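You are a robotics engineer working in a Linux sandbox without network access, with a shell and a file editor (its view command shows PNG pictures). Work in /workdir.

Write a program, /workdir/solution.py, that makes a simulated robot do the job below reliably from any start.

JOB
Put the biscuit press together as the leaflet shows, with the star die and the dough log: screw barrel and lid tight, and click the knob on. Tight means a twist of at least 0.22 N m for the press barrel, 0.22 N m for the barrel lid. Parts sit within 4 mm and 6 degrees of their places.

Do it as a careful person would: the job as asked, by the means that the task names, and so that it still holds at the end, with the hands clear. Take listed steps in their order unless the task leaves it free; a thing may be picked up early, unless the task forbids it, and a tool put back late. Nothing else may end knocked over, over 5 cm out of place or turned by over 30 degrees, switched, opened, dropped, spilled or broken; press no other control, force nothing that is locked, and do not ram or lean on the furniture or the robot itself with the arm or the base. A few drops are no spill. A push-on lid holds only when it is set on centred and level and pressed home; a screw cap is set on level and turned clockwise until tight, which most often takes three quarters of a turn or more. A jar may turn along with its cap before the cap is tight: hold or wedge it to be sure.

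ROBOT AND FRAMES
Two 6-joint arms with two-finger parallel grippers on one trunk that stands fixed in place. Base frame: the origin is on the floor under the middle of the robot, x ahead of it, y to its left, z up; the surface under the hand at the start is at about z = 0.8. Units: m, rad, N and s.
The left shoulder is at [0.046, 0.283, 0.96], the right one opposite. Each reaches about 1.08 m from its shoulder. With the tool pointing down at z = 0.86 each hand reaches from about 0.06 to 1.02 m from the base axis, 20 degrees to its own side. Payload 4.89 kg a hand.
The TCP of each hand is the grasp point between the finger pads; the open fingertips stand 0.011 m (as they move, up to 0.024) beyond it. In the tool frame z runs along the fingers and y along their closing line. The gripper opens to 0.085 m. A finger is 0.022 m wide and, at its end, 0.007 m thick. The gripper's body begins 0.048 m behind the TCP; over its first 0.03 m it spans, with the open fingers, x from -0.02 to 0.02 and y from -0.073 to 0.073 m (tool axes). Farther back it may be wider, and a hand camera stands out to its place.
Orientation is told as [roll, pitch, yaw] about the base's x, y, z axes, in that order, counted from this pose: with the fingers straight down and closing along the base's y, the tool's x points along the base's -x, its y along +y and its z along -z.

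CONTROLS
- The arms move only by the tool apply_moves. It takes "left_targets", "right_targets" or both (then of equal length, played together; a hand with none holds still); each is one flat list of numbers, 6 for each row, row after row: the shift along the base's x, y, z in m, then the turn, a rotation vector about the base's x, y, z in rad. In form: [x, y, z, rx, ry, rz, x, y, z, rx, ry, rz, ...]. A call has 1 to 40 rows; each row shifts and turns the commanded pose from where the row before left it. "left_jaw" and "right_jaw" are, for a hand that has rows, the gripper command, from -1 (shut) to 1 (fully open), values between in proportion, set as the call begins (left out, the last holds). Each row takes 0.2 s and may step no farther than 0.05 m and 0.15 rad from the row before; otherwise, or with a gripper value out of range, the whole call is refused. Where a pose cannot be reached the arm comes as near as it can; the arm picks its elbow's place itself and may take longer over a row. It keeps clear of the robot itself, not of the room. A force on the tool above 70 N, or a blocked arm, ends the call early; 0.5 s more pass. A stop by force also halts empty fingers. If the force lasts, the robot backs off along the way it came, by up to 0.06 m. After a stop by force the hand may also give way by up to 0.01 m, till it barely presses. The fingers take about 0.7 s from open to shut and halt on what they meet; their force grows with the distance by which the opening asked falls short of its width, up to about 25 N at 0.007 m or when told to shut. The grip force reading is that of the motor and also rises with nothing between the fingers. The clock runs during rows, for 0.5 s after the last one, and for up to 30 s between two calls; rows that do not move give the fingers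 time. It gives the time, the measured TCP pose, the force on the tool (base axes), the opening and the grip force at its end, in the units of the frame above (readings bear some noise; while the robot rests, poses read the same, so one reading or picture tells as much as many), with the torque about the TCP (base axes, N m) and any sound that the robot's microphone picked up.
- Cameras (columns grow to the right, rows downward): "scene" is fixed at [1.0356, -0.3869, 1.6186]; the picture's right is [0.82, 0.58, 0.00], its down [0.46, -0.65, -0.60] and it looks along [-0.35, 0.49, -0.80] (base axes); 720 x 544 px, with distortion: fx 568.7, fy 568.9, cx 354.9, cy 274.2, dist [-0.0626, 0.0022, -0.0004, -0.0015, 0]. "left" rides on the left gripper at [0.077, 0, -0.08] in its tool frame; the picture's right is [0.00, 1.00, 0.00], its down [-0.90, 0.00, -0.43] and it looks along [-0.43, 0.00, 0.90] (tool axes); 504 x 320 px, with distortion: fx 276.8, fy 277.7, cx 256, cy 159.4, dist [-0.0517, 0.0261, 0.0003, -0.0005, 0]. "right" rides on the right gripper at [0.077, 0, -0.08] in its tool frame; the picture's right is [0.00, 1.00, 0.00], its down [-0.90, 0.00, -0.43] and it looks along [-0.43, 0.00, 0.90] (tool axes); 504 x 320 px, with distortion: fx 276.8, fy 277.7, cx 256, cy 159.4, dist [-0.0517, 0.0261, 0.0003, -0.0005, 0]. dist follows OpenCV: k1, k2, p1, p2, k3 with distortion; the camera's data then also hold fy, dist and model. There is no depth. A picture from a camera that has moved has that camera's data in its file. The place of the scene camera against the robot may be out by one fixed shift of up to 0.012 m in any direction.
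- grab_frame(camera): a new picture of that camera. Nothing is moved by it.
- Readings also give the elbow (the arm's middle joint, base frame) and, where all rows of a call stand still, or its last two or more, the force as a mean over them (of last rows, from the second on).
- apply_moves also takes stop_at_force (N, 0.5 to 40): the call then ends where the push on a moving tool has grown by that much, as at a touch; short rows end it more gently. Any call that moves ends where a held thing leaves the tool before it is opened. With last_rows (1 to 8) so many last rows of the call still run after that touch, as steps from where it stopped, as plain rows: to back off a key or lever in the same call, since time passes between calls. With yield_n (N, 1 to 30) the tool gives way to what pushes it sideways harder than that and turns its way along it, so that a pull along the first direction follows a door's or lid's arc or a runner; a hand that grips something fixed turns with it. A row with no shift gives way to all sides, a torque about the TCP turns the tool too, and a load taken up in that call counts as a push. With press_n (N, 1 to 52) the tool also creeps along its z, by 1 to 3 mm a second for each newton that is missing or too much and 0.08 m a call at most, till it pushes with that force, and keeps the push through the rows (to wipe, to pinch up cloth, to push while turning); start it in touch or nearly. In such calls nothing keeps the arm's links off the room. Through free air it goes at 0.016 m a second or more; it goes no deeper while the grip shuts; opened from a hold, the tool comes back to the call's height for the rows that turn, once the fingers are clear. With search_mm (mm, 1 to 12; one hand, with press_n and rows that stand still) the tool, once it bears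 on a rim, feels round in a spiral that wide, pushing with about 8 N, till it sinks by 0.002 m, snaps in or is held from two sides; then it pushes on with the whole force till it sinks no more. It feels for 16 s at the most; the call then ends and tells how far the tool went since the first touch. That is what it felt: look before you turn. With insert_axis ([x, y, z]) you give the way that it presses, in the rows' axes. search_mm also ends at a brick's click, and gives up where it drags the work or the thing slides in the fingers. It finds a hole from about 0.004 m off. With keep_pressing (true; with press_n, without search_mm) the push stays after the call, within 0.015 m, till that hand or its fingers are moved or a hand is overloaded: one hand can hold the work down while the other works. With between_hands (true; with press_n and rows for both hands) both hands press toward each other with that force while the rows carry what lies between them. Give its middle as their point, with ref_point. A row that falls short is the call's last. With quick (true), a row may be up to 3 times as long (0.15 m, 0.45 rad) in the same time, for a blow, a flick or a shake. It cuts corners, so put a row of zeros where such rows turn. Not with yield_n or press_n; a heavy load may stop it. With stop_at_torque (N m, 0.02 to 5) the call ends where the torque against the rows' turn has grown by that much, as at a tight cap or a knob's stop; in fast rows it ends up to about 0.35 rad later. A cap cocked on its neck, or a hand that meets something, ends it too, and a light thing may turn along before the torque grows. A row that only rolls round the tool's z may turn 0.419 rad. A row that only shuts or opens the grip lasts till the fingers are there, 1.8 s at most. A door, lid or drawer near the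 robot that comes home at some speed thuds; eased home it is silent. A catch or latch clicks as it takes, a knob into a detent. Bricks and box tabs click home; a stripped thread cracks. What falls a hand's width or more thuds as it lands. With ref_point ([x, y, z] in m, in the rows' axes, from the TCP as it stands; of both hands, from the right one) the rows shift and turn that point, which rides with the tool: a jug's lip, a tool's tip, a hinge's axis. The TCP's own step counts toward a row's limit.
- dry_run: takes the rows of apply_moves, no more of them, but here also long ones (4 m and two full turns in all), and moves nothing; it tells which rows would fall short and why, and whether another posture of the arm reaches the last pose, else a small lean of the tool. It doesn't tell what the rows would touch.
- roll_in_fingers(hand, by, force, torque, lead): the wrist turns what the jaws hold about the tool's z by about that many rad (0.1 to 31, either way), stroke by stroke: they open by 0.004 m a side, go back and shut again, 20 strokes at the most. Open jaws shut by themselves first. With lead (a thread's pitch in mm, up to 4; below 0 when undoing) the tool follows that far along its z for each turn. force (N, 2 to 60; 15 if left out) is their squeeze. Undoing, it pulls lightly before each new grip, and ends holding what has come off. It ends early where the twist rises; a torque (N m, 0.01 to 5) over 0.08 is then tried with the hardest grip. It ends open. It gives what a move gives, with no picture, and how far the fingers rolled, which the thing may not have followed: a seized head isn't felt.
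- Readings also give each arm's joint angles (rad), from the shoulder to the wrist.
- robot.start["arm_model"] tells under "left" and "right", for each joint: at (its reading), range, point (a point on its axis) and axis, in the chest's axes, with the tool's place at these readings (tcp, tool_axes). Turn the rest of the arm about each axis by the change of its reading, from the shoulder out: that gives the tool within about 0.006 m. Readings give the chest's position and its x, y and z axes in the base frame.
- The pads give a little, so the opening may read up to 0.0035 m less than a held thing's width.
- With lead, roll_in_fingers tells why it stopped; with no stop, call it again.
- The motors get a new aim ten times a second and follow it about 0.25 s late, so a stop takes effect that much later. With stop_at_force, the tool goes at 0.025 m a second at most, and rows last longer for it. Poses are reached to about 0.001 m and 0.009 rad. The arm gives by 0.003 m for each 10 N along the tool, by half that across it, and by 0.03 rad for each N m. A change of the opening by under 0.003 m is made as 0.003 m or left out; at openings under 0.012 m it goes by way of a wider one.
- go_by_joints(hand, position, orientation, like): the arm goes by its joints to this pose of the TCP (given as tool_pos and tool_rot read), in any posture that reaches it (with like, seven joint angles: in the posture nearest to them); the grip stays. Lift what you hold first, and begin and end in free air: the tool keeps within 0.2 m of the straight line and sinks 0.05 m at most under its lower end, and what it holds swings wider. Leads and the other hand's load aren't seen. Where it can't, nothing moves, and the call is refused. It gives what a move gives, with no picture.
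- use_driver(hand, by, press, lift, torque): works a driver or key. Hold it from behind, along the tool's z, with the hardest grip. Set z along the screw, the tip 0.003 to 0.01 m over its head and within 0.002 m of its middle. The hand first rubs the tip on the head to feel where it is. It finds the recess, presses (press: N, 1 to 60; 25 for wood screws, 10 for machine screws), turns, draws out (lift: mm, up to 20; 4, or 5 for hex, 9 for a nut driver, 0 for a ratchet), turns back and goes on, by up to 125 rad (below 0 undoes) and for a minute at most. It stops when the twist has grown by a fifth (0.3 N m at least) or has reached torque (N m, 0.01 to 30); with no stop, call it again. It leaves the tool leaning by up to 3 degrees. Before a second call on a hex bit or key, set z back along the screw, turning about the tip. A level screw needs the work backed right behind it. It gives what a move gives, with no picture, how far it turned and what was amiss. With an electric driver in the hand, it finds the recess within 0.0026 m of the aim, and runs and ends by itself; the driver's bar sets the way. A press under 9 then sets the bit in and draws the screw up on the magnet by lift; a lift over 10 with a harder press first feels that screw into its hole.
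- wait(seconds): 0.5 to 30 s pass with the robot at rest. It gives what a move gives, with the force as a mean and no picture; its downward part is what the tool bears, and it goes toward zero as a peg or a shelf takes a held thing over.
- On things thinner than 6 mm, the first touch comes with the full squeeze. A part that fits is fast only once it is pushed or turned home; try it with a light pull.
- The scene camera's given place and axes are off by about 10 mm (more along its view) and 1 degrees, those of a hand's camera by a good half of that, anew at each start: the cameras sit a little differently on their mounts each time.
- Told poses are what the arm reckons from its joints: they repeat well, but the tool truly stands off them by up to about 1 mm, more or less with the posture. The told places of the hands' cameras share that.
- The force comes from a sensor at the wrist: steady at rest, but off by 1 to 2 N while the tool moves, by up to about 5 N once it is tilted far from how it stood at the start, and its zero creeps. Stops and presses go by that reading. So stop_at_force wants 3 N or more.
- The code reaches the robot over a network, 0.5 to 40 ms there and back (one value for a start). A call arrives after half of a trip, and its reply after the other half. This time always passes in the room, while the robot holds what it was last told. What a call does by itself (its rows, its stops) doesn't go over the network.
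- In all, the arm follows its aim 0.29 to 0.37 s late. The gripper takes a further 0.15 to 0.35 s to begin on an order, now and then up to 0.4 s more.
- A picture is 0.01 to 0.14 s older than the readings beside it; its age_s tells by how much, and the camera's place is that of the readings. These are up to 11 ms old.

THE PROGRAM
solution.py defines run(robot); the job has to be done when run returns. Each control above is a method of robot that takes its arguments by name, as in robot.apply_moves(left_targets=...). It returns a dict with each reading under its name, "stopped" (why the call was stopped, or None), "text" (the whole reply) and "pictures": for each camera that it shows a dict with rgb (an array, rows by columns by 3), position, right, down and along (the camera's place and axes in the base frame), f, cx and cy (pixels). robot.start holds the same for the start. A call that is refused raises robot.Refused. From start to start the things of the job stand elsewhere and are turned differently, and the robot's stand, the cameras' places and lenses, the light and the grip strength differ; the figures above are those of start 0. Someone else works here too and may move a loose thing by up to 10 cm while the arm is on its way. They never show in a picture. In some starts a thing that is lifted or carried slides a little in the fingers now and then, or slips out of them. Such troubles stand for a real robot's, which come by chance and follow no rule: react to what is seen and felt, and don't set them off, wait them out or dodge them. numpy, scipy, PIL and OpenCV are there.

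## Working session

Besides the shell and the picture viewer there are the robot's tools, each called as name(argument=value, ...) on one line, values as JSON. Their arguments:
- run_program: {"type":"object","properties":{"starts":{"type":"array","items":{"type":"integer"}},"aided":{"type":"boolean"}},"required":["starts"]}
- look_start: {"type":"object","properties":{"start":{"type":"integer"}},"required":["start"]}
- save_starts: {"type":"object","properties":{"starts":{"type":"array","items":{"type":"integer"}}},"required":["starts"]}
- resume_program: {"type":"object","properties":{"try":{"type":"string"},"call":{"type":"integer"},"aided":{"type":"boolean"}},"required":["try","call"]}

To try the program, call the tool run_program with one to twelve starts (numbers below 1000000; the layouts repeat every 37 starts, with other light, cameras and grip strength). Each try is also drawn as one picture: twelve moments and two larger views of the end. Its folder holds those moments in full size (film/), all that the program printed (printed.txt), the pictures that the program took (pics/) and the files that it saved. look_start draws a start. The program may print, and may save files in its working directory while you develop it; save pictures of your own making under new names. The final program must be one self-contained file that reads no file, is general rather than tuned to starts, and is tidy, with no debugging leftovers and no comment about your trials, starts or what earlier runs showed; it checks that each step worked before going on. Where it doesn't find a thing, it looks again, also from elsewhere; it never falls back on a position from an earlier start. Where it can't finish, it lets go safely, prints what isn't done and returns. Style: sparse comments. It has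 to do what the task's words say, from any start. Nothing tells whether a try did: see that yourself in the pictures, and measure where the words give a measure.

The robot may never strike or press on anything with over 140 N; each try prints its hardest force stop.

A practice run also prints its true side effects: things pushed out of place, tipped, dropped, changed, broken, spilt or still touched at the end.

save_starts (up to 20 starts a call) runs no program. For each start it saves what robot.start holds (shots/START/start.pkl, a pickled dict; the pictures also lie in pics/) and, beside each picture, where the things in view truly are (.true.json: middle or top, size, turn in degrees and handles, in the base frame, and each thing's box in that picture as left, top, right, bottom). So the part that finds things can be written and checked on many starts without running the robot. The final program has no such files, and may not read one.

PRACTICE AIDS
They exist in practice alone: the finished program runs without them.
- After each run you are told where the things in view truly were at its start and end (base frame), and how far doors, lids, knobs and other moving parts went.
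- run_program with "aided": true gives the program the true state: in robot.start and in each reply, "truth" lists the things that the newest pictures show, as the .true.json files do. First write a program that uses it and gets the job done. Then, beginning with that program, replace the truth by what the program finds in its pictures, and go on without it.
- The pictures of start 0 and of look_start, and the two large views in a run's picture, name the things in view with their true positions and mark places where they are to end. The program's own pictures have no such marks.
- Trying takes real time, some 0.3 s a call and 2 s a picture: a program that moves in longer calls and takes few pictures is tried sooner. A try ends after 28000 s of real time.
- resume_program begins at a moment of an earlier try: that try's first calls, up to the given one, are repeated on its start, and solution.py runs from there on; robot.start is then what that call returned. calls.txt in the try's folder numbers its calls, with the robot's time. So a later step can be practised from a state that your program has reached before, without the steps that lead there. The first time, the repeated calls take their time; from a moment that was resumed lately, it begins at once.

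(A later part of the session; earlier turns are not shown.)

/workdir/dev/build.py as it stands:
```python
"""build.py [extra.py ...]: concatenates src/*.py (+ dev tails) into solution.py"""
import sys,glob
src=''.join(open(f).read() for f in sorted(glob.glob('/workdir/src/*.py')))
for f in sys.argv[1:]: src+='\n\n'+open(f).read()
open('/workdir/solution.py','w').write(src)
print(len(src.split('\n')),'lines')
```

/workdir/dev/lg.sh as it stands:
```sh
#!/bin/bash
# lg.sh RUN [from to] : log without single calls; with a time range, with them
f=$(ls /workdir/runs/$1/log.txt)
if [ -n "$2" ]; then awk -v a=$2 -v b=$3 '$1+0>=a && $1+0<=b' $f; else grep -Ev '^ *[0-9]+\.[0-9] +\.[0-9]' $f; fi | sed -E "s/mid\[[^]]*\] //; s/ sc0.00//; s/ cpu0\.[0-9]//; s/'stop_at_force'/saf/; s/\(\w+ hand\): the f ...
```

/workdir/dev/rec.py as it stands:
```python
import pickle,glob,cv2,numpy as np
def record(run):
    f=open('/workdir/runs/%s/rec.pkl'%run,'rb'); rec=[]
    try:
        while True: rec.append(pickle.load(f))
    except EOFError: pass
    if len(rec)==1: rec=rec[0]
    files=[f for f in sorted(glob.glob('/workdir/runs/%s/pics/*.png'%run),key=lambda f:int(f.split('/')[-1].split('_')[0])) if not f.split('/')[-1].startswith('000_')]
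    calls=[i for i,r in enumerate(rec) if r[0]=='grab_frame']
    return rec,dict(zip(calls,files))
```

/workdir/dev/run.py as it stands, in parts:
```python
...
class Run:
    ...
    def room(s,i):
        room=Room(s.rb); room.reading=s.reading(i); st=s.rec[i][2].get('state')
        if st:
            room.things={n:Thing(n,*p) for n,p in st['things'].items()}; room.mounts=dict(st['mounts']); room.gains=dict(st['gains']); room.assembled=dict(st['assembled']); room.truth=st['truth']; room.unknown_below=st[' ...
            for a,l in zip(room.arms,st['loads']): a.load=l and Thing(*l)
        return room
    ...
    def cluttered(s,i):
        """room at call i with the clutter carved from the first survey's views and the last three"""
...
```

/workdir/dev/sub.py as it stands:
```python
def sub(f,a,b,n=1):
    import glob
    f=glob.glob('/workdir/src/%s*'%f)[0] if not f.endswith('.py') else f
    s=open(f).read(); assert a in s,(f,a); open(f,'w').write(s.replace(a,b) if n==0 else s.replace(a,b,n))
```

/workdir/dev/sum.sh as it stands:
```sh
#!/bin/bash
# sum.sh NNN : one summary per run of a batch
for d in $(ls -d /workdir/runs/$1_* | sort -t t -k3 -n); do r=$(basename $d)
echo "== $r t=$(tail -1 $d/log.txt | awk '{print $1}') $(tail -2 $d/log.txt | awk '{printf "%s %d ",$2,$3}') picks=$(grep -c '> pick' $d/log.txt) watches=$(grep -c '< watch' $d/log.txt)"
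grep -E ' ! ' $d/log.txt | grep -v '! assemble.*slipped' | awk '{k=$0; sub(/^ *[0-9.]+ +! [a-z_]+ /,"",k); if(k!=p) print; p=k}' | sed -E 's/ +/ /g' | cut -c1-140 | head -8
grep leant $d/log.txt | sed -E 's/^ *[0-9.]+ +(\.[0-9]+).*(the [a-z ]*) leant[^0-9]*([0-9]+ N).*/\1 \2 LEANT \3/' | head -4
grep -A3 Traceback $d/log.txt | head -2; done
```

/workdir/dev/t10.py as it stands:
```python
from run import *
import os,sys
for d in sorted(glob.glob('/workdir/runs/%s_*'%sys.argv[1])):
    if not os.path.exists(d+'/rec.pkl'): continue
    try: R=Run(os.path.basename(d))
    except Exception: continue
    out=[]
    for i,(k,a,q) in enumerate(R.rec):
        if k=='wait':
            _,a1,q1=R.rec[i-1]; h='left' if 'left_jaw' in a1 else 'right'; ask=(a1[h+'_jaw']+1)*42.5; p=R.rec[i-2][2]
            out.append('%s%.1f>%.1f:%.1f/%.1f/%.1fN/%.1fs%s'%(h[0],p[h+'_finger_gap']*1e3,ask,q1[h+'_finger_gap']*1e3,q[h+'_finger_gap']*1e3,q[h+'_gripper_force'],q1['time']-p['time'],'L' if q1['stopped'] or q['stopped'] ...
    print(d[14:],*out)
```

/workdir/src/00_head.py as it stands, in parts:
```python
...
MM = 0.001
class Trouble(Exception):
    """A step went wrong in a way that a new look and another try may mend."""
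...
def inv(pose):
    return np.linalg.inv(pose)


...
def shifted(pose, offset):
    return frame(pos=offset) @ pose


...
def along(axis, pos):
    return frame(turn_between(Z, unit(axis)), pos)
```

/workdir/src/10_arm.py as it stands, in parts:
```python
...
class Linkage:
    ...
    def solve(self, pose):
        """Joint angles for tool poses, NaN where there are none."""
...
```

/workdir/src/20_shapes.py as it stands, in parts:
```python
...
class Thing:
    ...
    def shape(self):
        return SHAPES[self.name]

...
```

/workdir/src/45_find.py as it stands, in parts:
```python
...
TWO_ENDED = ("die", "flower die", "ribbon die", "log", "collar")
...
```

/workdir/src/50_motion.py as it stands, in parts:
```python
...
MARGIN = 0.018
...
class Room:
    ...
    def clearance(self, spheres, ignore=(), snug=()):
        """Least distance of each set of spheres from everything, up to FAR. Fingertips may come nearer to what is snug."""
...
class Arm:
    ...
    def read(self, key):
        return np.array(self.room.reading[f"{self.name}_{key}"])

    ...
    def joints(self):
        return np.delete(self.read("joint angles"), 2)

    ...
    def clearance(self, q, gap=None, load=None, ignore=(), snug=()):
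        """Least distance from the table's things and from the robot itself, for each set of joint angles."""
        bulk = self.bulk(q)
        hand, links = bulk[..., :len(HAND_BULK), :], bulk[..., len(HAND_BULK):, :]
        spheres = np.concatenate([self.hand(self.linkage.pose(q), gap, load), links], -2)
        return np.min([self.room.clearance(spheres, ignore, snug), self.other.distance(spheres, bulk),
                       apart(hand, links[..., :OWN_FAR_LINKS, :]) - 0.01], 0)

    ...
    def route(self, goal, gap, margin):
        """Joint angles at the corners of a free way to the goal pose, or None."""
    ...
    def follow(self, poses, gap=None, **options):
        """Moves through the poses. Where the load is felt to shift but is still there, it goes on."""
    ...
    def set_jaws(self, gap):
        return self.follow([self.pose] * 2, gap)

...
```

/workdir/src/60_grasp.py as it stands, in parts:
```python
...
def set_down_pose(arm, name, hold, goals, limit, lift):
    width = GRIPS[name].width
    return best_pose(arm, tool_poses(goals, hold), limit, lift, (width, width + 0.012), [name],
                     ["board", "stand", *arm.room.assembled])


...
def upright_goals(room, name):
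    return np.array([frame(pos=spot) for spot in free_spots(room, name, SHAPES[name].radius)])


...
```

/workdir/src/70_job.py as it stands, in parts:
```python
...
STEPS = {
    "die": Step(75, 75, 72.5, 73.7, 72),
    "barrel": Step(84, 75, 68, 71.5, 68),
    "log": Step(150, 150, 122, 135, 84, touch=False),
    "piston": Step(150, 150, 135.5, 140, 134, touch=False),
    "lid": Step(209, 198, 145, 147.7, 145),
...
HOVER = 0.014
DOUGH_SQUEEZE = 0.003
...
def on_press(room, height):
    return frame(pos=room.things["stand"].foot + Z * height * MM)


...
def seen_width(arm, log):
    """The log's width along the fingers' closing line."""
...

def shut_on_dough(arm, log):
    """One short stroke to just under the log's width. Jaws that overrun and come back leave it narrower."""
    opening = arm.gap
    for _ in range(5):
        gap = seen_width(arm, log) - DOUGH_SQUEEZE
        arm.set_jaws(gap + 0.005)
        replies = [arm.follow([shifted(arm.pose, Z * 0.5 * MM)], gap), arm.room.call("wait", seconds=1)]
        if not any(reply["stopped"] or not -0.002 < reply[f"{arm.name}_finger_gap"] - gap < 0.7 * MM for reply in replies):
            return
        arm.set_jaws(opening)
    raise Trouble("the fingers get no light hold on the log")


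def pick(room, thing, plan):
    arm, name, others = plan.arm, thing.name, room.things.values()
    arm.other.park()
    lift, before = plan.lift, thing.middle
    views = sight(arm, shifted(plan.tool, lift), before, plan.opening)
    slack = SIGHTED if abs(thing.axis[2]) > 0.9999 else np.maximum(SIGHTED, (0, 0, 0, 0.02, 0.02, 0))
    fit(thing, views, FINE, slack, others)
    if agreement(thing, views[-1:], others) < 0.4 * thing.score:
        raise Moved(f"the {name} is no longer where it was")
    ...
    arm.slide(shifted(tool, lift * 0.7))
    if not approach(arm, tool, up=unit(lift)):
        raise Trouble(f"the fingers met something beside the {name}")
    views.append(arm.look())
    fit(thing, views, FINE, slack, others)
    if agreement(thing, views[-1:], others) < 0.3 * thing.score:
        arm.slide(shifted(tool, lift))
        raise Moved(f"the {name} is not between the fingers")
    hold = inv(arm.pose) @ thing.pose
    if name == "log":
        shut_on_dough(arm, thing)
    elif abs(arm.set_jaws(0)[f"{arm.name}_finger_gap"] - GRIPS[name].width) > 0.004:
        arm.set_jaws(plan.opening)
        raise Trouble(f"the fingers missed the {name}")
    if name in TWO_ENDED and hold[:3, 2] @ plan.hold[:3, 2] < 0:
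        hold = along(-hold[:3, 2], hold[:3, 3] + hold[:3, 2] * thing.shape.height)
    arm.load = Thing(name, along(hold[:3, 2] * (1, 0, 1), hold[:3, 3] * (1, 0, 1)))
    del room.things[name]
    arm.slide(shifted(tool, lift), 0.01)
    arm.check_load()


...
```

```bash
cd /workdir; dev/sum.sh 033; python3 dev/t10.py 033
```

```text
== 033_start29 t=1449.8 cpu 197 maxrss 298  picks=8 watches=16
== 033_start32 t=1834.3 cpu 242 maxrss 306  picks=10 watches=18
 699.8 ! set_down there is no place to put the log down
== 033_start33 t=1420.2 cpu 204 maxrss 298  picks=8 watches=15
 221.5 ! pick the die is no longer where it was
== 033_start35 t=1723.6 cpu 240 maxrss 297  picks=9 watches=18
 227.1 ! insert the die can't be brought over the press
== 033_start36 t=2310.2 cpu 305 maxrss 301  picks=11 watches=19
 583.7 ! insert the barrel has slipped out of the fingers
== 033_start37 t=1377.6 cpu 191 maxrss 289  picks=7 watches=15
== 033_start39 t=1765.5 cpu 236 maxrss 299  picks=9 watches=18
 222.9 ! insert the die can't be brought over the press
== 033_start43 t=1484.0 cpu 208 maxrss 292  picks=8 watches=17
== 033_start51 t=1643.0 cpu 245 maxrss 297  picks=10 watches=18
033_start29 r41.5>36.4:34.5/33.9/2.7N/1.1s r42.0>36.4:35.1/35.1/1.8N/1.1s
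033_start32 r41.3>36.5:36.7/36.7/1.2N/1.3s l40.9>36.0:36.4/36.0/1.0N/1.0s l41.3>36.4:36.4/36.4/1.5N/1.1s
033_start33 r40.7>36.2:35.5/35.5/1.5N/1.5s
033_start35 l41.3>36.1:35.3/35.3/2.5N/1.2s
033_start36 r41.3>36.5:36.7/36.7/1.6N/1.3s
033_start37 r42.1>36.4:36.1/36.1/1.4N/1.2s
033_start39 r41.1>36.4:36.3/36.3/1.1N/1.0s
033_start43 l41.1>36.0:36.3/36.3/1.5N/1.8sL l41.1>36.0:36.3/36.3/0.9N/1.1s
033_start51 l41.2>36.0:36.3/36.8/1.0N/1.1s l41.6>36.1:46.0/36.3/0.9N/1.8sL l41.6>36.0:46.0/36.3/0.9N/1.9sL l41.6>36.1:33.6/33.6/3.1N/1.3s l41.6>36.1:35.2/35.2/1.7N/1.1s
```

```bash
cd /workdir; f(){ dev/lg.sh $1 | awk -v a=$2 -v b=$3 '$1>=a && $1<=b' | grep -v "^ [a-z]" | grep -v "= " | cut -c1-170; echo; }; f 033_start32 640 790; f 033_start35 165 300; f 033_start39 165 300; f 033_start36 500 1200 | grep -v "survey\|stands_on\|> "; dev/lg.sh 033_start36 | grep "slipped" | grep -v assemble | awk '{print $1}' | while read t; do dev/lg.sh 033_start36 $(python3 -c "print($t-9,$t)") | grep "^ *[0-9.]* \.[0-9]* [lr] " | cut -c1-150; done
```

```text
 640.4 > stands_on_press barrel
 655.0 < stands_on_press True None | stand tilt0.0 sc0.34 ERR[1.2 -0.9 -0.5] ttilt0 yaw88.7 cpu2.2
 655.0 > assemble log
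 655.0 > locate log
 668.7 < locate log tilt89.6 sc0.77 ERR[1.3 -0.9 -2.6] ttilt90 cpu1.0
 675.4 < plan_move none
 675.4 < plan_move cost5.36 right tilt20 open55 lean70 hold[-23.5 0.0 24.8] cpu4.2
 675.4 > pick log
 693.4 < seen_width 39.5
 699.8 < pick 
 699.8 > set_down 
 699.8 ! set_down there is no place to put the log down
 699.8 ! assemble there is no place to put the log down
 699.8 > set_down 
 699.8 ! set_down there is no place to put the log down
 699.8 > set_down 
 718.1 < watch 3 views log tilt89.3 ERR[-0.6 -0.5 -4.2] ttilt92 hold[-23.0 0.2 25.8] lean71.3 sc0.45 cpu1.0
 723.4 > let_go log tilt89.7 ERR[0.1 -0.0 -3.9] ttilt90 rel[-29.0 174.7 18.4]
 733.1 > survey 

 180.6 < locate die tilt30.1 sc0.63 ERR[0.3 -0.9 -3.3] ttilt29 cpu1.1
 187.4 < plan_move cost4.02 right tilt20 open62 lean-10 hold[1.0 0.0 26.2] cpu19.5
 187.4 > pick die
 227.1 < pick 
 227.1 > insert 
 227.1 ! insert the die can't be brought over the press
 227.1 ! assemble the die can't be brought over the press
 227.1 > set_down 
 248.6 < watch 3 views die tilt0.6 ERR[0.1 -0.3 -0.4] ttilt1 hold[2.8 -0.9 26.7] lean-9.8 sc0.62
 253.1 > let_go die tilt0.1 ERR[0.3 -0.1 -0.8] ttilt1 rel[-69.8 -114.6 0.5]
 261.6 > survey 

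 180.4 < locate die tilt28.6 sc0.60 ERR[-0.9 0.5 -2.2] ttilt28 cpu1.1
 187.1 < plan_move cost3.92 right tilt29 open62 lean0 hold[0.0 0.0 24.5] cpu20.0
 187.1 > pick die
 222.9 < pick 
 222.9 > insert 
 222.9 ! insert the die can't be brought over the press
 222.9 ! assemble the die can't be brought over the press
 222.9 > set_down 
 242.6 < watch 3 views die tilt4.6 ERR[-0.3 1.5 0.5] ttilt2 hold[0.2 0.9 25.5] lean2.1 sc0.60
 247.3 > let_go die tilt0.2 ERR[-0.8 0.8 -1.5] ttilt2 rel[35.8 -185.2 0.8]
 256.0 > survey 

 510.1 < pick 
 535.1 < watch 3 views barrel tilt1.1 ERR[0.3 0.1 -1.6] ttilt1 hold[-44.7 -0.5 38.0] lean60.3 sc0.36 cpu1.3
 556.4 < locate barrel tilt0.0 sc0.45 ERR[-0.3 -0.5 -0.2] ttilt0 cpu1.6
 563.5 < plan_move cost1.26 left tilt0 open65 lean0 hold[0.0 0.0 74.8] cpu1.3
 581.6 < pick 
 583.7 ! insert the barrel has slipped out of the fingers
 583.7 ! assemble the barrel has slipped out of the fingers
 778.4 < locate barrel tilt97.4 sc0.39 ERR[-0.4 -0.5 -5.6] ttilt97 cpu1.5
 784.8 < plan_move none
 784.8 < plan_move cost4.04 left tilt27 open65 lean70 hold[-58.3 0.0 34.0] cpu8.4
 811.0 < pick 
 816.8 ! set_down the barrel has slipped out of the fingers
 816.8 ! assemble the barrel has slipped out of the fingers
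1018.8 < locate barrel tilt0.0 sc0.43 ERR[-0.6 0.1 -0.2] ttilt0 cpu1.5
1025.8 < plan_move cost1.43 left tilt0 open65 lean0 hold[0.0 0.0 86.8] cpu1.7
1043.8 < pick 
1045.7 ! insert the barrel has slipped out of the fingers
1045.7 ! assemble the barrel has slipped out of the fingers

 576.0 .251 l 5 {saf: 6} [654.7 69.5 889.6] F [-0.1 -0.6 0.8] g 65.3 
 577.2 .252 l 3 {saf: 6} [654.4 69.7 887.1] F [0.1 -0.5 0.6] g 65.3 
 579.5 .254 l 2 {'left_jaw': -1.0} [654.5 69.9 887.2] F [0.0 -0.1 0.4] g 48.7 
 581.6 .255 l 7 [654.9 69.4 945.3] F [0.1 -0.1 -1.5] g 48.7 
 583.7 .256 l 11 [709.8 -80.1 1054.9] F [0.0 -0.3 -0.2] g 13.7 ['stopped in row 7 (left hand): the held thing left the tool; the commanded pose is now
 808.6 .324 l 2 {'left_jaw': -1.0} [715.0 64.5 850.7] F [1.3 0.6 1.1] g 48.0 
 811.0 .325 l 9 [715.3 63.6 927.4] F [1.6 0.8 -0.7] g 48.0 
 816.8 .326 l 25 [650.4 59.5 936.2] F [-2.4 -4.8 -1.7] g 0.0 ['heard: thud', 'stopped in row 23 (left hand): the held thing left the tool; the command
1038.2 .391 l 5 {saf: 6} [647.7 80.2 901.4] F [0.4 -0.5 0.7] g 65.5 
1039.5 .392 l 3 {saf: 6} [647.7 79.8 899.7] F [-0.2 -0.9 0.4] g 65.5 
1041.9 .394 l 2 {'left_jaw': -1.0} [647.8 79.9 899.7] F [-0.3 -0.1 0.7] g 48.0 
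1043.8 .395 l 6 [647.5 80.1 945.4] F [-0.2 -0.6 -1.3] g 48.0 
1045.7 .396 l 10 [685.4 15.2 1010.0] F [0.0 -0.6 0.1] g 1.2 ['stopped in row 6 (left hand): the held thing left the tool; the commanded pose is now th
```

```bash
cd /workdir; sed -n 45,192p src/60_grasp.py
```

```text
        pose = frame(rot, (shift * MM, 0, tip - depth * MM) - rot[:, 2] * height * MM)
        x, _, z = carry(pose, band).T
        contact = np.sum((np.abs(x) < 0.01) & (z < tip - MM) & (z > tip - 0.035)) / 2
        if contact >= 3.5 and (Thing(name, pose).distance(spheres[:, :3]) - spheres[:, 3]).min() > 0.003:
            poses.append(pose)
            costs.append(5 / contact + 0.03 * abs(shift) + 0.08 * (name == "log") * abs((height - 25) * np.sin(lean)))
    return np.array(poses), np.array(costs)


def tool_poses(poses, hold):
    """All the ways round in which the hand may hold a part that has one of these poses."""
    axes = np.reshape(poses, (-1, 4, 4))[:, :3, 2]
    level = unit(np.cross(Z, axes + X * 1e-6))
    parts = frame(np.stack([np.cross(level, axes), level, axes], -1), np.reshape(poses, (-1, 4, 4))[:, :3, 3])
    return (parts[:, None] @ SPINS).reshape(-1, 4, 4) @ inv(hold)


def awkwardness(tools, limit):
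    tilt, slant = angle(tools[..., :3, 2], -Z), np.abs(tools[..., 2, 1])
    return np.where((tilt < limit) & (slant < 0.55), 2 * (tilt / limit) ** 2 + 3 * slant, np.inf)


def upward(tools):
    """The steepest way up that doesn't move the fingers along their closing line."""
    return unit(Z - tools[..., 2, 1, None] * tools[..., :3, 1])


def backward(tools):
    return -tools[..., :3, 2]


def backed(tool, distance):
    return shifted(tool, backward(tool) * distance)


def best_pose(arm, tools, limit, lift, gaps, ignore, snug, way=upward, load=None):
    """The cheapest of these tool poses that can be come to from a lift along the way, and its cost."""
    costs = awkwardness(tools, limit)
    tools, costs = tools[costs < np.inf], costs[costs < np.inf]
    q = np.array([arm.linkage.solve(shifted(tools, way(tools) * lift * share)) for share in (0, 0.3, 0.65, 1, 1.2)])
    costs += 0.04 * np.abs(q[0, :, 5]) + 0.3 * np.maximum(0.7 - q[4, :, 2], 0) + np.maximum(0.5 - q[0, :, 4], 0)
    costs[~(np.abs(np.diff(q, axis=0)).max((0, 2)) < 0.5)] = np.inf
    best, order = (np.inf, None), np.argsort(costs)
    for first in range(0, len(order), 24):
        batch = order[first:first + 24]
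        batch = batch[costs[batch] < best[0]]
        free = np.full(len(batch), FAR)
        for level, gap in [(0, gaps[0]), (0, gaps[1]), (1, gaps[1]), (2, gaps[1]), (3, gaps[1])]:
            if len(batch):
                free = np.minimum(free, arm.clearance(q[level, batch], gap, load if level else None, ignore, snug))
                free[arm.clearance(q[level, batch], gap, None, ignore) < 0.8 * MM] = 0
                batch, free = batch[free > 0.0025], free[free > 0.0025]
        if len(batch):
            totals = costs[batch] + 0.012 / free
            best = min(best, (totals.min(), tools[batch[np.argmin(totals)]]), key=lambda pair: pair[0])
    return best


def hover_height(thing, tool):
    fingertips = carry(tool, np.array([(x, 0, tip_reach(0)) for x in (-0.011, 0.011)]))
    return max(carry(thing.pose, thing.shape.corners)[:, 2].max() - fingertips[:, 2].min(), 0.015) + 0.022


def set_down_pose(arm, name, hold, goals, limit, lift):
    width = GRIPS[name].width
    return best_pose(arm, tool_poses(goals, hold), limit, lift, (width, width + 0.012), [name],
                     ["board", "stand", *arm.room.assembled])


def plan_move(room, thing, goals, limit, lift):
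    """The best way for one hand to pick the thing up and give it one of the goal poses, tilted by limit at most."""
    ends = [thing.pose]
    if thing.name in TWO_ENDED and thing.axis[2] < 0.4:
        ends.append(along(-thing.axis, thing.foot + thing.axis * thing.shape.height))
    poses, costs = holds(thing.name)
    picks = [tool_poses(ends, hold) for hold in poses]
    least = np.array([awkwardness(tool_poses(goals[:1], hold), limit).min() for hold in poses])
    bounds = costs + least + [awkwardness(tools, 1.15).min() for tools in picks]
    best, width = Plan(), GRIPS[thing.name].width
    column = carry(thing.pose, thing.shape.corners) + Z * np.arange(0.02, 0.07, 0.004)[:, None, None]
    overhung = room.things["stand"].distance(column).min() < 0.001
    for index in np.argsort(bounds):
        for arm, play in product(room.arms, (0.016, 0.008)):
            extra = 0.008 / play
            if bounds[index] + extra + 0.6 >= best.cost:
                continue
            way, load = (backward, Thing(thing.name, poses[index])) if overhung else (upward, None)
            away = hover_height(thing, picks[index][np.argmin(awkwardness(picks[index], 1.15))]) + 0.03 * overhung
            pick, tool = best_pose(arm, picks[index], 1.15, away, (width, width + play), [thing.name], ["board", "stand"], way, load)
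            if costs[index] + pick + least[index] + extra + 0.3 < best.cost:
                place, _ = set_down_pose(arm, thing.name, poses[index], goals, limit, lift)
                if costs[index] + pick + place + extra < best.cost:
                    best = Plan(costs[index] + pick + place + extra, arm, tool, width + play, poses[index], way(tool) * away)
    return best


def touching(point, leans):
    """Tool poses that set the shut fingertips on the point."""
    return np.concatenate([tool_poses(frame(pos=point), frame(spin(Y * lean) @ TOOL_DOWN, (-0.01 * np.sign(lean), 0, tip_reach(0))))
                           for lean in np.radians(leans)])


def open_ways(room, thing):
    """Level shifts that the part is free to make, those that end farthest from other things first."""
    def clearance(points):
        return np.min([room.clutter.distance(points) + 0.005]
                      + [other.distance(points) for other in room.things.values() if other.name not in (thing.name, "board")], 0)

    ways = heading(np.radians(np.arange(0, 360, 20))) * 0.03
    corners = carry(thing.pose, thing.shape.corners) + Z * 0.004
    free = np.min([clearance(corners + ways[:, None] * share).min(1) for share in (0.3, 0.6, 1)], 0)
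    room_round = clearance(thing.middle + ways[:, None] + Z * np.array([[0.02], [0.035], [0.05]])).min(1)
    return [ways[i] for i in np.argsort(-room_round) if free[i] > 0]


def free_spots(room, name, margin, count=5):
    """Level places with room round them, near the press."""
    board, press = room.things["board"], room.things["stand"].foot
    points = GRID[::3, ::3].reshape(-1, 3)
    points = points[(np.linalg.norm(points - press, axis=1) < 0.32) & (points[:, 0] < board.foot[0] + 0.2)]
    inset = -np.max(np.abs(carry(inv(board.pose), points)[:, :2]) - board.shape.high[:2], 1)
    points[inset > 0, 2] = BOARD_TOP
    room_round = np.min([room.clutter.distance(points + Z * 0.02)]
                        + [np.minimum(thing.distance(points + Z * 0.01), thing.distance(points + Z * 0.05))
                           for thing in room.things.values() if thing.name not in (name, "board")], 0)
    reach = np.min([np.linalg.norm((points - arm.linkage.base)[:, :2], axis=1) for arm in room.arms], 0)
    value = np.minimum(room_round, 0.085) - 0.5 * np.maximum(reach - 0.78, 0) - 0.04 * (inset < 0)
    value[(np.abs(inset) < margin + 0.008) | (room_round < margin + 0.012)] = -np.inf
    spots = []
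    while len(spots) < count and value.max() > -np.inf:
        spots.append(points[np.argmax(value)])
        value[np.linalg.norm(points - spots[-1], axis=1) < 0.06] = -np.inf
    return spots


def upright_goals(room, name):
    return np.array([frame(pos=spot) for spot in free_spots(room, name, SHAPES[name].radius)])


def lying_goals(room, name):
    """Poses on its side with the top end toward either arm, from which the part can be stood up."""
    shape, goals = SHAPES[name], []
    tilt = np.radians({"barrel": 97, "piston": 104, "knob": 64}.get(name, 90))
    for spot, side in product(free_spots(room, name, shape.reach), (-1, 1)):
        pose = along(heading(side * 1.9) * np.sin(tilt) + Z * np.cos(tilt), (0, 0, 0))
        corners = carry(pose, shape.corners)
        goals.append(shifted(pose, spot - np.r_[corners.mean(0)[:2], corners[:, 2].min()]))
    return np.array(goals)
```

```bash
cd /workdir/dev; for r in "033_start35 222 228" "033_start39 218 223" "033_start32 695 700"; do ./lg.sh $r | grep "^ *[0-9.]* \.[0-9]* " | tail -2 | cut -c1-130; done; cat > t13.py <<'E'
from run import *
import sys
for name,call in [a.split(':') for a in sys.argv[1:]]:
    R=Run(name); call=int(call); room=R.cluttered(call); arm=[a for a in room.arms if a.load][0]; n=arm.load.name; step=STEPS[n]
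    print(name,'load',np.round(arm.load.foot*1000,1),np.round(arm.load.axis,2),'clear',arm.clearance(arm.joints[None],None,arm.load),arm.clearance(arm.joints[None]))
    if n=='log': goals,limit,lift,up=upright_goals(room,n),1.45,0.04,0.025
    else: lift=(step.clear-step.release)*MM+HOVER; goals,limit,up=on_press(room,step.release)[None],0.9,lift
    c,tool=set_down_pose(arm,n,arm.load.pose,goals,limit,lift); print(c,len(goals))
    if tool is not None:
        g=shifted(tool,Z*up); print(np.round(g[:3,3],3),np.round(arm.joints,2),np.round(arm.linkage.solve(g),2),arm.clearance(arm.linkage.solve(g)[None],None,arm.load),[arm.route(g,arm.gap,m) is not None for m in (MARGIN,MARGIN/3)])
E
```

```text
 225.2 .67 r 2 {'right_jaw': -1.0} [793.4 -214.4 835.1] F [0.7 -0.5 0.4] g 45.6 
 227.1 .68 r 6 [793.4 -213.1 880.6] F [0.7 -0.5 -1.6] g 45.6 
 221.0 .63 r 2 {'right_jaw': -1.0} [792.2 -114.8 832.5] F [0.6 -0.6 -0.8] g 45.6 
 222.9 .64 r 6 [791.8 -114.4 880.2] F [0.8 -1.3 -2.6] g 45.6 
 699.8 .228 r 7 [863.9 -210.9 886.9] F [0.0 1.5 -1.8] g 36.7 
 699.8 .229 pic right
```

```bash
cd /workdir/dev; python3 t13.py 033_start35:68 033_start39:64 033_start32:229; sed -n 1,127p ../src/10_arm.py | sed -n 55,127p
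```

```text
033_start35 load [ 1.2 -0.  25.6] [-0.18  0.   -0.98] clear [0.02685729] [0.02685729]
inf 1
033_start39 load [ 0.5 -0.  24.3] [-0.04 -0.   -1.  ] clear [0.01505911] [0.01505911]
inf 1
033_start32 load [-24.  -0.  24.] [ 0.95  0.   -0.3 ] clear [0.04] [0.04]
inf 5
    return np.concatenate([centres, np.broadcast_to(spheres[:, 3:], centres.shape[:-1] + (1,))], -1)


def apart(a, b):
    """The least distance between two sets of spheres."""
    a, b = np.float32(a), np.float32(b)
    squares = (np.sum(a[..., :, None, :3] ** 2, -1) + np.sum(b[..., None, :, :3] ** 2, -1)
               - 2 * a[..., :3] @ np.swapaxes(b[..., :3], -1, -2))
    return ((np.sqrt(np.abs(squares)) - b[..., None, :, 3]).min(-1) - a[..., 3]).min(-1)


class Linkage:
    """Closed-form kinematics of one arm, elbow up and wrist as at the start."""

    def __init__(self, model, chest, sign):
        points, across = np.array(model["point"]), np.array(model["axis"][1])
        self.sign = sign
        self.base = points[0] + chest
        self.upper = np.linalg.norm(np.cross(points[3] - points[1], across))
        self.fore = np.linalg.norm(points[4] - points[3])
        self.wrist = abs((points[6] - points[5]) @ model["axis"][5])
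        self.offset = (points[6] - points[0]) @ across
        self.hand = (np.array(model["tcp"]) - points[5]) @ model["tool_axes"][2]
        self.low, self.high = np.delete(model["range"], 2, 0).T + [[0.06], [-0.06]]
        self.low[2], self.low[4], self.high[4] = 0.14, 0.1, 2.65

    def solve(self, pose):
        """Joint angles for tool poses, NaN where there are none."""
        tool_x, tool_z = pose[..., :3, 0], pose[..., :3, 2]
        centre = pose[..., :3, 3] - self.hand * tool_z - self.base
        with np.errstate(invalid="ignore"):
            pan = (np.arctan2(centre[..., 1], centre[..., 0])
                   - np.arcsin(self.offset / np.hypot(centre[..., 0], centre[..., 1])))
            out, side = heading(pan), heading(pan + np.pi / 2)
            pitch = np.arctan2(-np.sum(tool_z * out, -1), -tool_z[..., 2])
            r = np.sum(centre * out, -1) - self.wrist * np.cos(pitch)
            h = centre[..., 2] + self.wrist * np.sin(pitch)
            elbow = np.arccos((r * r + h * h - self.upper ** 2 - self.fore ** 2) / (2 * self.upper * self.fore))
            lift = np.arctan2(r, h) - np.arctan2(self.fore * np.sin(elbow), self.upper + self.fore * np.cos(elbow))
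            back = np.sin(pitch)[..., None] * Z - np.cos(pitch)[..., None] * out
            roll = np.arctan2(np.sum(np.cross(back, tool_x) * tool_z, -1), np.sum(back * tool_x, -1))
            q = np.stack([self.sign * pan, lift, elbow, lift + elbow - pitch,
                          angle(tool_z, self.sign * side), self.sign * roll], -1)
            return np.where(np.all((q > self.low) & (q < self.high), -1)[..., None], q, np.nan)

    def chain(self, q):
        pan, lift, elbow, wrist, bend, roll = (q[..., i, None] for i in range(6))
        out, side = heading(self.sign * pan[..., 0]), heading(self.sign * pan[..., 0] + np.pi / 2)
        pitch = lift + elbow - wrist
        ahead = np.cos(pitch) * out - np.sin(pitch) * Z
        tool_z = self.sign * side * np.cos(bend) - (np.sin(pitch) * out + np.cos(pitch) * Z) * np.sin(bend)
        tool_x = -ahead * np.cos(roll) - np.cross(tool_z, ahead) * np.sin(self.sign * roll)
        first = self.base + self.upper * (np.sin(lift) * out + np.cos(lift) * Z)
        second = first + self.fore * (np.sin(lift + elbow) * out + np.cos(lift + elbow) * Z)
        tcp = second + self.offset * side + self.wrist * ahead + self.hand * tool_z
        pose = frame(np.stack([tool_x, np.cross(tool_z, tool_x), tool_z], -1), tcp)
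        return pose, first, second, self.offset * side, ahead

    def pose(self, q):
        return self.chain(q)[0]

    def spheres(self, q):
        _, elbow, wrist, offset, ahead = self.chain(q)
        shoulder, housing = self.base + offset, 0.13 * (self.base - elbow)
        links = [beads(shoulder, elbow + offset + housing, 0.062, 6),
                 beads(elbow + 1.2 * offset, elbow + 0.9 * offset, 0.086, 2),
                 beads(elbow + 1.2 * offset + housing, elbow + 0.9 * offset + housing, 0.086, 2),
                 beads(elbow + 0.4 * offset, elbow, 0.07, 2),
                 beads(elbow, wrist, 0.06, 9),
                 beads(wrist - 0.1 * offset, wrist + 0.2 * offset, 0.068, 2),
                 beads(wrist + 0.6 * offset, wrist + offset, 0.052, 3),
                 beads(wrist + offset - 0.02 * ahead, wrist + offset + self.wrist * ahead, 0.052, 4)]
        return np.moveaxis(np.concatenate(links), 0, -2)
```

```bash
cd /workdir/dev; t=$(./lg.sh 033_start51 | grep seen_width | head -1 | awk '{print $1}'); ./lg.sh 033_start51 $t $(python3 -c "print($t+40)") | grep -v pic | cut -c1-200 | head -24; python3 - <<'E'
from run import *
R=Run('033_start51')
for k,a,q in R.rec:
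    if q.get('stopped') and 'left the tool' in q['stopped']: print([l for l in q['text'].split('\n') if not l.startswith(('right','chest'))][:14]); break
E
```

```text
 632.3 .203 l 3 {saf: 6} [744.8 -90.7 869.2] F [-1.4 0.1 0.9] g 55.2 
 632.3 < seen_width 39.0
 634.0 .206 l 2 {'left_jaw': -0.034} [744.8 -90.7 869.2] F [-1.3 0.0 0.8] g 41.2 
 635.1 .207 l 1 {'left_jaw': -0.152} [744.8 -90.7 869.5] F [-1.6 0.3 1.6] g 36.3 
 638.1 .209 l 2 {'left_jaw': 0.299} [744.8 -90.7 869.5] F [-1.6 0.1 0.9] g 55.7 
 638.1 < seen_width 39.1
 639.8 .211 l 2 {'left_jaw': -0.033} [744.8 -90.7 869.5] F [-1.2 0.2 1.0] g 41.6 
 641.6 .212 l 1 {'left_jaw': -0.151} [744.8 -90.8 870.4] F [-1.4 0.3 0.8] g 46.0 ['stopped in row 1 (left hand): the held thing left the tool; the commanded pose is now t
 644.6 .214 l 2 {'left_jaw': 0.299} [744.7 -90.8 870.6] F [-1.3 0.0 1.1] g 55.7 
 644.6 < seen_width 39.0
 646.4 .216 l 2 {'left_jaw': -0.035} [744.7 -90.8 870.6] F [-1.4 0.1 1.2] g 41.6 
 648.3 .217 l 1 {'left_jaw': -0.152} [744.7 -90.8 870.8] F [-1.2 0.3 1.0] g 46.0 ['stopped in row 1 (left hand): the held thing left the tool; the commanded pose is now t
 651.6 .219 l 2 {'left_jaw': 0.299} [744.7 -90.7 870.9] F [-1.1 0.1 0.8] g 55.7 
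 651.6 < seen_width 39.1
 653.2 .221 l 2 {'left_jaw': -0.034} [744.7 -90.7 870.9] F [-1.3 0.2 0.7] g 41.6 
 654.5 .222 l 1 {'left_jaw': -0.152} [745.0 -90.6 871.4] F [-1.0 0.0 1.7] g 33.6 
 657.6 .224 l 2 {'left_jaw': 0.299} [744.9 -90.6 871.4] F [-1.2 0.0 0.9] g 55.7 
 657.6 < seen_width 39.1
 659.2 .226 l 2 {'left_jaw': -0.034} [744.9 -90.7 871.5] F [-1.2 0.0 1.0] g 41.6 
 660.3 .227 l 1 {'left_jaw': -0.152} [744.9 -90.7 871.7] F [-1.4 -0.2 1.2] g 35.2 
 663.6 .229 l 5 [744.7 -90.7 908.9] F [-1.3 0.4 -1.4] g 34.7 
 663.6 > insert 
 668.0 .231 l 17 [758.7 20.5 1053.1] F [-1.3 -0.1 -0.3] g 34.7 
['time: 641.6', 'left_tool_pos: [0.7448, -0.0908, 0.8704]', 'left_tool_rot: [-0.001, -0.007, 0.801]', 'left_ft_force: [-1.4, 0.3, 0.8]', 'left_wrist_torque: [-0.05, -0.2, 0.02]', 'left_finger_gap: 0.046', 'left_gripper_force: 0.0', 'left_joint angles: [0.485, 1.005, 0.0, 0.761, 1.768, 1.578, 1.286]', 'left_elbow: [0.3737, 0.247, 1.1879]', "left joints allow a turn about the tool's z of: [4.189, -1.745]", 'stopped in row 1 (left hand): the held thing left the tool; the commanded pose is now the measured one']
```

```bash
cd /workdir/dev; python3 - <<'E'
from sub import sub
s=open('../src/70_job.py').read()
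old=s[s.index('def shut_on_dough'):s.index('def pick(')]
sub('70',old,'''def shut_on_dough(arm, log):
    """One short stroke to just under the log's width, anew if the jaws stall, or overrun and leave it narrower."""
    start, opening = arm.pose, arm.gap
    for _ in range(8):
        gap = seen_width(arm, log) - DOUGH_SQUEEZE
        arm.set_jaws(gap + 0.005)
        replies = [arm.follow([shifted(start, Z * 0.5 * MM)], gap), arm.room.call("wait", seconds=1)]
        if all(not reply["stopped"] and -0.0035 < reply[f"{arm.name}_finger_gap"] - gap < 0.0008 for reply in replies):
            return
        arm.follow([start] * 2, opening)
    raise Trouble("the fingers get no light hold on the log")


''')
sub('70','''    hold = inv(arm.pose) @ thing.pose
''','')
sub('70','''    if name in TWO_ENDED and hold[:3, 2] @ plan.hold[:3, 2] < 0:
        hold = along(-hold[:3, 2], hold[:3, 3] + hold[:3, 2] * thing.shape.height)
    arm.load = Thing(name, along(hold[:3, 2] * (1, 0, 1), hold[:3, 3] * (1, 0, 1)))
''','''    arm.load = Thing(name, plan.hold)
''')
E
sed -n 1,54p ../src/10_arm.py; cat ../src/20_shapes.py; awk 'length>125 {print FILENAME": "FNR": "length}' ../src/*.py; python3 -m pyflakes --version 2>&1 | head -1
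```

```text
# ---------------------------------------------------------------- the robot's body

OPEN = 0.085
CAMERA_AT = np.array([0.077, 0.0, -0.08])
CAMERA_MOUNT = frame(np.array([[0, 1, 0], [-0.903, 0, -0.43], [-0.43, 0, 0.903]]).T, CAMERA_AT)


def tip_reach(gap):
    """How far the fingertips stand beyond the TCP; the linkage swings them forward as they shut."""
    return np.sqrt(0.0575 ** 2 - (0.037 - (OPEN - gap) / 2) ** 2) - 0.0335


def beads(a, b, radius, count):
    points = np.linspace(a, b, count)
    return np.concatenate([points, np.full(points.shape[:-1] + (1,), radius)], -1)


def finger_spheres(gap):
    tip, side = tip_reach(gap), gap / 2
    spheres = [beads((x, side + y, tip - MM), (x, side + y + lean, tip - 0.036), MM, 6)
               for x in (-0.01, -0.005, 0, 0.005, 0.01) for y, lean in ((MM, 0), (0.0065, 0.004))]
    spheres += [beads((x, side + 0.011, tip - 0.01), (x, side + 0.012, tip - 0.03), 2 * MM, 3) for x in (-0.005, 0.005)]
    knuckle = (side + 0.025, tip - 0.051)
    driver = (0.062 - (OPEN - gap) * 0.06, -0.089 + (OPEN - gap) * 0.28)
    for x in (-1, 1):
        spheres += [beads((x * 0.008, side + 0.01, tip - 0.04), (x * 0.008, *knuckle), 0.006, 3),
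                    beads((x * 0.007, *knuckle), (x * 0.007, *driver), 0.007, 5),
                    beads((x * 0.015, side + 0.007, tip - 0.046), (x * 0.015, 0.013, -0.077), 0.005, 5)]
    spheres = np.concatenate(spheres)
    return np.concatenate([spheres, spheres * (1, -1, 1, 1)])


def hand_spheres(gap):
    camera = carry(CAMERA_MOUNT, np.array(list(product((-0.009, 0.009), (-0.007, 0.007), (-0.012,)))))
    return np.concatenate([
        finger_spheres(gap),
        beads((0, -0.01, -0.068), (0, 0.01, -0.068), 0.021, 3),
        beads((0, -0.022, -0.09), (0, 0.022, -0.09), 0.026, 2),
        beads((0, 0, -0.115), (0, 0, -0.265), 0.043, 6),
        beads((-0.046, -0.009, -0.085), (-0.046, -0.009, -0.112), 0.018, 2),
        beads((-0.046, 0.009, -0.085), (-0.046, 0.009, -0.112), 0.018, 2),
        beads((0.04, 0, -0.12), (0.07, 0, -0.105), 0.014, 3),
        np.c_[camera, np.full(4, 0.016)]])


HAND_BULK = np.r_[beads((0, 0, -0.07), (0, 0, -0.265), 0.05, 6), beads((0, -0.035, -0.02), (0, 0.035, -0.02), 0.035, 2),
                  beads((-0.045, 0, -0.1), (0.08, 0, -0.09), 0.028, 2)]
OWN_FAR_LINKS = 18


def carry_spheres(pose, spheres):
    centres = carry(pose, spheres[:, :3])


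# ---------------------------------------------------------------- the things

class Piece:
    """A solid lofted through rings of corners, with samples along all its edges."""

    def __init__(self, rings, spacing):
        beside, above = np.roll(rings, -1, 1), np.roll(rings, -1, 0)
        faces = unit(np.cross(np.roll(beside, -1, 0) - rings, above - beside))
        start, run, one, other = (np.stack(pair).reshape(-1, 3) for pair in (
            (rings, rings), (beside - rings, above - rings),
            (faces, faces), (np.roll(faces, 1, 0), np.roll(faces, 1, 1))))
        length = np.linalg.norm(run, axis=1)
        counts = np.ceil(length / spacing).astype(int)
        edge = np.repeat(np.arange(len(counts)), counts)
        share = (np.concatenate([np.arange(n) for n in counts]) + 0.5) / counts[edge]
        self.samples = np.stack([start[edge] + share[:, None] * run[edge], unit(run)[edge], one[edge], other[edge]], 1)
        self.corners = rings.reshape(-1, 3)


class Block(Piece):
    def __init__(self, size, centre, lean=0.0):
        self.half, self.place = np.array(size) * MM / 2, frame(spin(Y * lean), np.array(centre) * MM)
        square = np.array([(1, 1), (-1, 1), (-1, -1), (1, -1)])
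        rings = np.array([np.c_[square * scale, np.full(4, z)] for scale, z in ((0, -1), (1, -1), (1, 1), (0, 1))])
        super().__init__(carry(self.place, rings * self.half), max(0.003, self.half.max() * 0.042))

    def distance(self, points):
        beyond = np.abs((points - self.place[:3, 3]) @ self.place[:3, :3]) - self.half
        return np.linalg.norm(np.maximum(beyond, 0), axis=-1) + np.minimum(beyond.max(-1), 0)


class Turned(Piece):
    """A body of revolution; its profile is (radius, height) in mm, anticlockwise."""
    CELL, MARGIN = 0.25, 40

    def __init__(self, profile, x=0.0):
        profile = np.array(profile, float)
        self.place = X * x * MM
        around = heading(np.linspace(0, 2 * np.pi, int(np.clip(profile[:, 0].max() / 2, 5, 14)) * 4, endpoint=False))
        super().__init__((profile[:, :1, None] * around + profile[:, 1:, None] * Z) * MM + self.place, 0.004)
        self.origin = np.array([0, profile[:, 1].min() - self.MARGIN])
        solid = np.zeros(((profile.max(0) + self.MARGIN - self.origin) / self.CELL).astype(int), np.uint8)
        cv2.fillPoly(solid, [np.round((profile - self.origin) / self.CELL).astype(np.int32)[:, ::-1].copy()], 1)
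        self.table = (ndimage.distance_transform_edt(1 - solid) - ndimage.distance_transform_edt(solid)) * self.CELL

    def distance(self, points):
        r = np.hypot(points[..., 0] - self.place[0], points[..., 1]) / (MM * self.CELL)
        z = (points[..., 2] / MM - self.origin[1]) / self.CELL
        i, j = np.clip(r, 0, self.table.shape[0] - 1), np.clip(z, 0, self.table.shape[1] - 1)
        return (self.table[(i + 0.5).astype(int), (j + 0.5).astype(int)] + np.hypot(r - i, z - j) * self.CELL) * MM


class Shape:
    def __init__(self, colour, *pieces):
        self.colour, self.pieces = colour, pieces
        self.samples = np.concatenate([p.samples for p in pieces])
        self.crease = np.sum(self.samples[:, 2] * self.samples[:, 3], 1) < 0.6
        self.corners = np.concatenate([p.corners for p in pieces])
        self.low, self.high = self.corners.min(0), self.corners.max(0)
        self.middle = (self.low + self.high) / 2
        self.radius, self.height = self.high[0], self.high[2]
        self.reach = np.linalg.norm(self.corners - self.middle, axis=1).max()

    def distance(self, points):
        return np.min([p.distance(points) for p in self.pieces], 0)


def tube(inner, outer, bottom, top):
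    return [(inner, bottom), (outer, bottom), (outer, top), (inner, top)]


SHAPES = {
    "board": Shape("blue", Block((280, 440, 12), (0, 0, 6))),
    "leaflet": Shape("grey", Block((3, 421, 302), (-75.8, 0, 135.3), lean=-0.526)),
    "stand": Shape("red", Block((129.4, 109.4, 12.6), (0, 0, 6.3)),
                   *(Block((29.6, 23.2, 7), (x, 0, 57.2)) for x in (-46.8, 46.8)),
                   *(Turned(tube(0, 5.4, 12.6, 64.7), x) for x in (-52.3, 52.3)),
                   Turned(tube(18.7, 33.9, 53.7, 60.7)),
                   Turned([(17.7, 60.7), (26.5, 60.7), (26.5, 74.5), (24.2, 74.5), (24.2, 72.1), (17.7, 72.1)])),
    "die": Shape("yellow", Turned(tube(0, 22.6, 0, 11.6))),
    "flower die": Shape("green", Turned(tube(0, 22.6, 0, 11.8))),
    "ribbon die": Shape("white", Turned(tube(0, 22.9, 0, 11.6))),
    "barrel": Shape("grey", Turned([(28.4, 0), (32.1, 0), (32.1, 25.8), (24.5, 26.2), (24.5, 87.8), (21.1, 87.8),
                                    (21.1, 22), (28.4, 22)])),
    "log": Shape("tan", Turned([(0, 0), (17.5, 0), (19.5, 2), (19.5, 48.4), (17.5, 50.4), (0, 50.4)])),
    "piston": Shape("white", Turned(tube(0, 20.3, 0, 11.3)), Turned(tube(0, 4.8, 11.3, 74))),
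    "lid": Shape("black", Turned([(25.5, 0), (29, 0), (29, 16.4), (5.6, 16.4), (5.6, 11), (25.5, 11)])),
    "collar": Shape("yellow", Turned(tube(5.6, 12, 0, 15.8))),
    "knob": Shape("black", Turned([(5.5, 0), (10.7, 0), (10.7, 15), (18.8, 15.8), (18.8, 24.7), (13, 27.8), (6, 29.2),
                                   (0, 29.6), (0, 11), (5.5, 11)])),
}


@dataclass(eq=False)
class Thing:
    name: str
    pose: np.ndarray
    score: float = 0.0

    @property
    def shape(self):
        return SHAPES[self.name]

    @property
    def axis(self):
        return self.pose[:3, 2]

    @property
    def foot(self):
        return self.pose[:3, 3]

    @property
    def middle(self):
        return self.foot + self.pose[:3, :3] @ self.shape.middle

    def distance(self, points):
        return self.shape.distance((points - self.foot) @ self.pose[:3, :3])
../src/40_fit.py: 90: 127
../src/45_find.py: 75: 133
../src/45_find.py: 77: 131
../src/50_motion.py: 102: 127
../src/50_motion.py: 110: 127
../src/50_motion.py: 126: 129
../src/50_motion.py: 144: 136
../src/60_grasp.py: 133: 133
../src/60_grasp.py: 143: 132
../src/60_grasp.py: 151: 129
../src/70_job.py: 27: 129
../src/70_job.py: 39: 131
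../src/70_job.py: 99: 129
../src/70_job.py: 120: 129
../src/70_job.py: 230: 133
../src/70_job.py: 271: 137
../src/70_job.py: 275: 132
../src/80_finish.py: 10: 129
../src/80_finish.py: 14: 142
../src/80_finish.py: 91: 138
python3.13: No module named pyflakes
```

```bash
cd /workdir/dev; awk 'length>120 {print FILENAME":"FNR":"$0}' ../src/*.py | cut -c8-; python3 build.py; python3 - <<'E'
import ast,re
s=open('/workdir/solution.py').read(); t=ast.parse(s)
names=set()
for n in ast.walk(t):
    if isinstance(n,(ast.FunctionDef,ast.ClassDef)): names.add(n.name)
    if isinstance(n,ast.Name) and isinstance(n.ctx,ast.Store): names.add(n.id)
    if isinstance(n,ast.Attribute) and isinstance(n.ctx,ast.Store): names.add(n.attr)
    if isinstance(n,ast.alias): names.add(n.asname or n.name)
print([n for n in names if len(re.findall(r'\b%s\b'%n,s))<2])
for f in ast.walk(t):
    if isinstance(f,ast.FunctionDef):
        used={n.id for n in ast.walk(f) if isinstance(n,ast.Name) and isinstance(n.ctx,ast.Load)}
        st={n.id for n in ast.walk(f) if isinstance(n,ast.Name) and isinstance(n.ctx,ast.Store)}|{a.arg for a in f.args.args}
        if st-used-{'_','self'}: print(f.name,st-used-{'_','self'})
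E
```

```text
30_view.py:29:    return {name: np.uint8(255 * within(hue, hues, 6) * within(saturation, saturations, 0.08) * within(level, levels, 0.25))
30_view.py:44:        maps = cv2.initUndistortRectifyMap(lens, np.array(picture.get("dist", np.zeros(5))), None, lens, size, cv2.CV_32FC1)
30_view.py:105:                hidden[near] = thing.distance(points[near, None] + MARCH[:, None] * sight[near, None]).min(1) < -0.3 * MM
40_fit.py:90:        steps = robust_step(sparse.vstack(rows), np.concatenate(offsets), np.concatenate(weights), slack, drift).reshape(-1, 6)
45_find.py:6:GRID = np.stack(np.meshgrid(np.arange(0.25, 1.15, CELL), np.arange(-0.65, 0.7, CELL), [TABLE], indexing="ij"), -1)[:, :, 0]
45_find.py:75:        level = fit(Thing(thing.name, frame(turn_between(thing.axis, up) @ thing.pose[:3, :3], foot)), views, FINE[1:], FLAT, others)
45_find.py:77:        if level.score > 0.88 * thing.score or abs(thing.axis[2]) > np.cos(0.1) and abs(level.middle[2] - thing.middle[2]) < 0.004:
45_find.py:118:            if any(other.name == name and np.linalg.norm(other.middle - thing.middle) < 0.015 for other in room.mistaken):
50_motion.py:33:        """Least distance of each set of spheres from everything, up to FAR. Fingertips may come nearer to what is snug."""
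50_motion.py:102:        free[close] = np.minimum(apart(spheres[close], self.hand(self.pose, load=self.load)), apart(bulk[close], links) - 0.02)
50_motion.py:110:            vias.append(self.linkage.solve(np.array([shifted(pose, np.dot(offset, (Z, inward, back))) for offset in DETOURS])))
50_motion.py:126:            return all(np.all(self.clearance(path[k::4], gap, self.load) >= needed[k::4]) for k in (0, 2, 1, 3) if k < len(path))
50_motion.py:144:                count = np.maximum(np.linalg.norm(steps[:, :3], axis=1) / 0.04, np.linalg.norm(steps[:, 3:], axis=1) / 0.125).max() * 59
60_grasp.py:133:            pick, tool = best_pose(arm, picks[index], 1.15, away, (width, width + play), [thing.name], ["board", "stand"], way, load)
60_grasp.py:137:                    best = Plan(costs[index] + pick + place + extra, arm, tool, width + play, poses[index], way(tool) * away)
60_grasp.py:143:    return np.concatenate([tool_poses(frame(pos=point), frame(spin(Y * lean) @ TOOL_DOWN, (-0.01 * np.sign(lean), 0, tip_reach(0))))
60_grasp.py:151:                      + [other.distance(points) for other in room.things.values() if other.name not in (thing.name, "board")], 0)
70_job.py:27:FEELERS = [radius * MM * heading(np.arange(count) * 2 * np.pi / count) for radius, count in ((0, 2), (0.8, 5), (0, 1), (1.8, 8))]
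70_job.py:39:    room.phantoms = [Thing(name, on_press(room, height)) for name in room.lost for height in (STEPS[name].entry, STEPS[name].rest)]
70_job.py:99:    flat = [thing for thing in room.things.values() if thing.axis[2] > 0.9999 and thing.name not in ("leaflet", *room.assembled)]
70_job.py:120:            thing.pose = shifted(thing.pose, -Z * np.clip(gap_under(room, thing), -0.003, 0.003) * (abs(thing.axis[2]) < 0.9999))
70_job.py:139:        if not np.isnan(q).any() and arm.clearance(q, gap)[0] > 0.008 and arm.travel(shifted(hover, offset), gap, [MARGIN]):
70_job.py:230:    best = best_of([fit(Thing(held.name, shifted(held.pose, -Z * sunk * MM)), views, reaches + FINE, slack, others, arm.pose[:3, :3])
70_job.py:271:            _, tool = best_pose(arm, touching(point, range(-60, 61, 10)), 1.15, 0.02, (0, 0), [thing.name], ["board", "stand"], backward)
70_job.py:275:            if not np.isnan(end).any() and arm.clearance(end, 0, ignore=[thing.name])[0] > MM and arm.travel(backed(tool, 0.02), 0):
70_job.py:290:        plan = plan_move(room, thing, on_press(room, step.release)[None], 0.62, (step.clear - step.release) * MM + HOVER)
70_job.py:335:        rod = fit(Thing("piston", room.things["piston"].pose), views, FINE + FINE, ROD, [*room.things.values(), arm.carried])
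80_finish.py:10:    set_stand(room, fit(room.things["stand"], views, FINE + FINE, FLAT, others, riders=[room.things[n] for n in room.assembled]))
80_finish.py:14:    thing = best_of([fit(Thing(name, shifted(place, Z * up)), views, FINE + FINE, SEATED, others) for up in (0, 0.003, 0.006)], views, others)
80_finish.py:91:        q = np.array([arm.linkage.solve(shifted(backed(tools, back), Z * up)) for back, up in ((0, 0), (0, -0.01), (0.03, 0), (0.06, 0))])
80_finish.py:103:    if any(arm.slide(shifted(backed(tool, back), -Z * 0.006), 0.006, stop_at_force=5)["stopped"] for back in (0.025, 0)):
1800 lines
[]
find_board {'count'}
```

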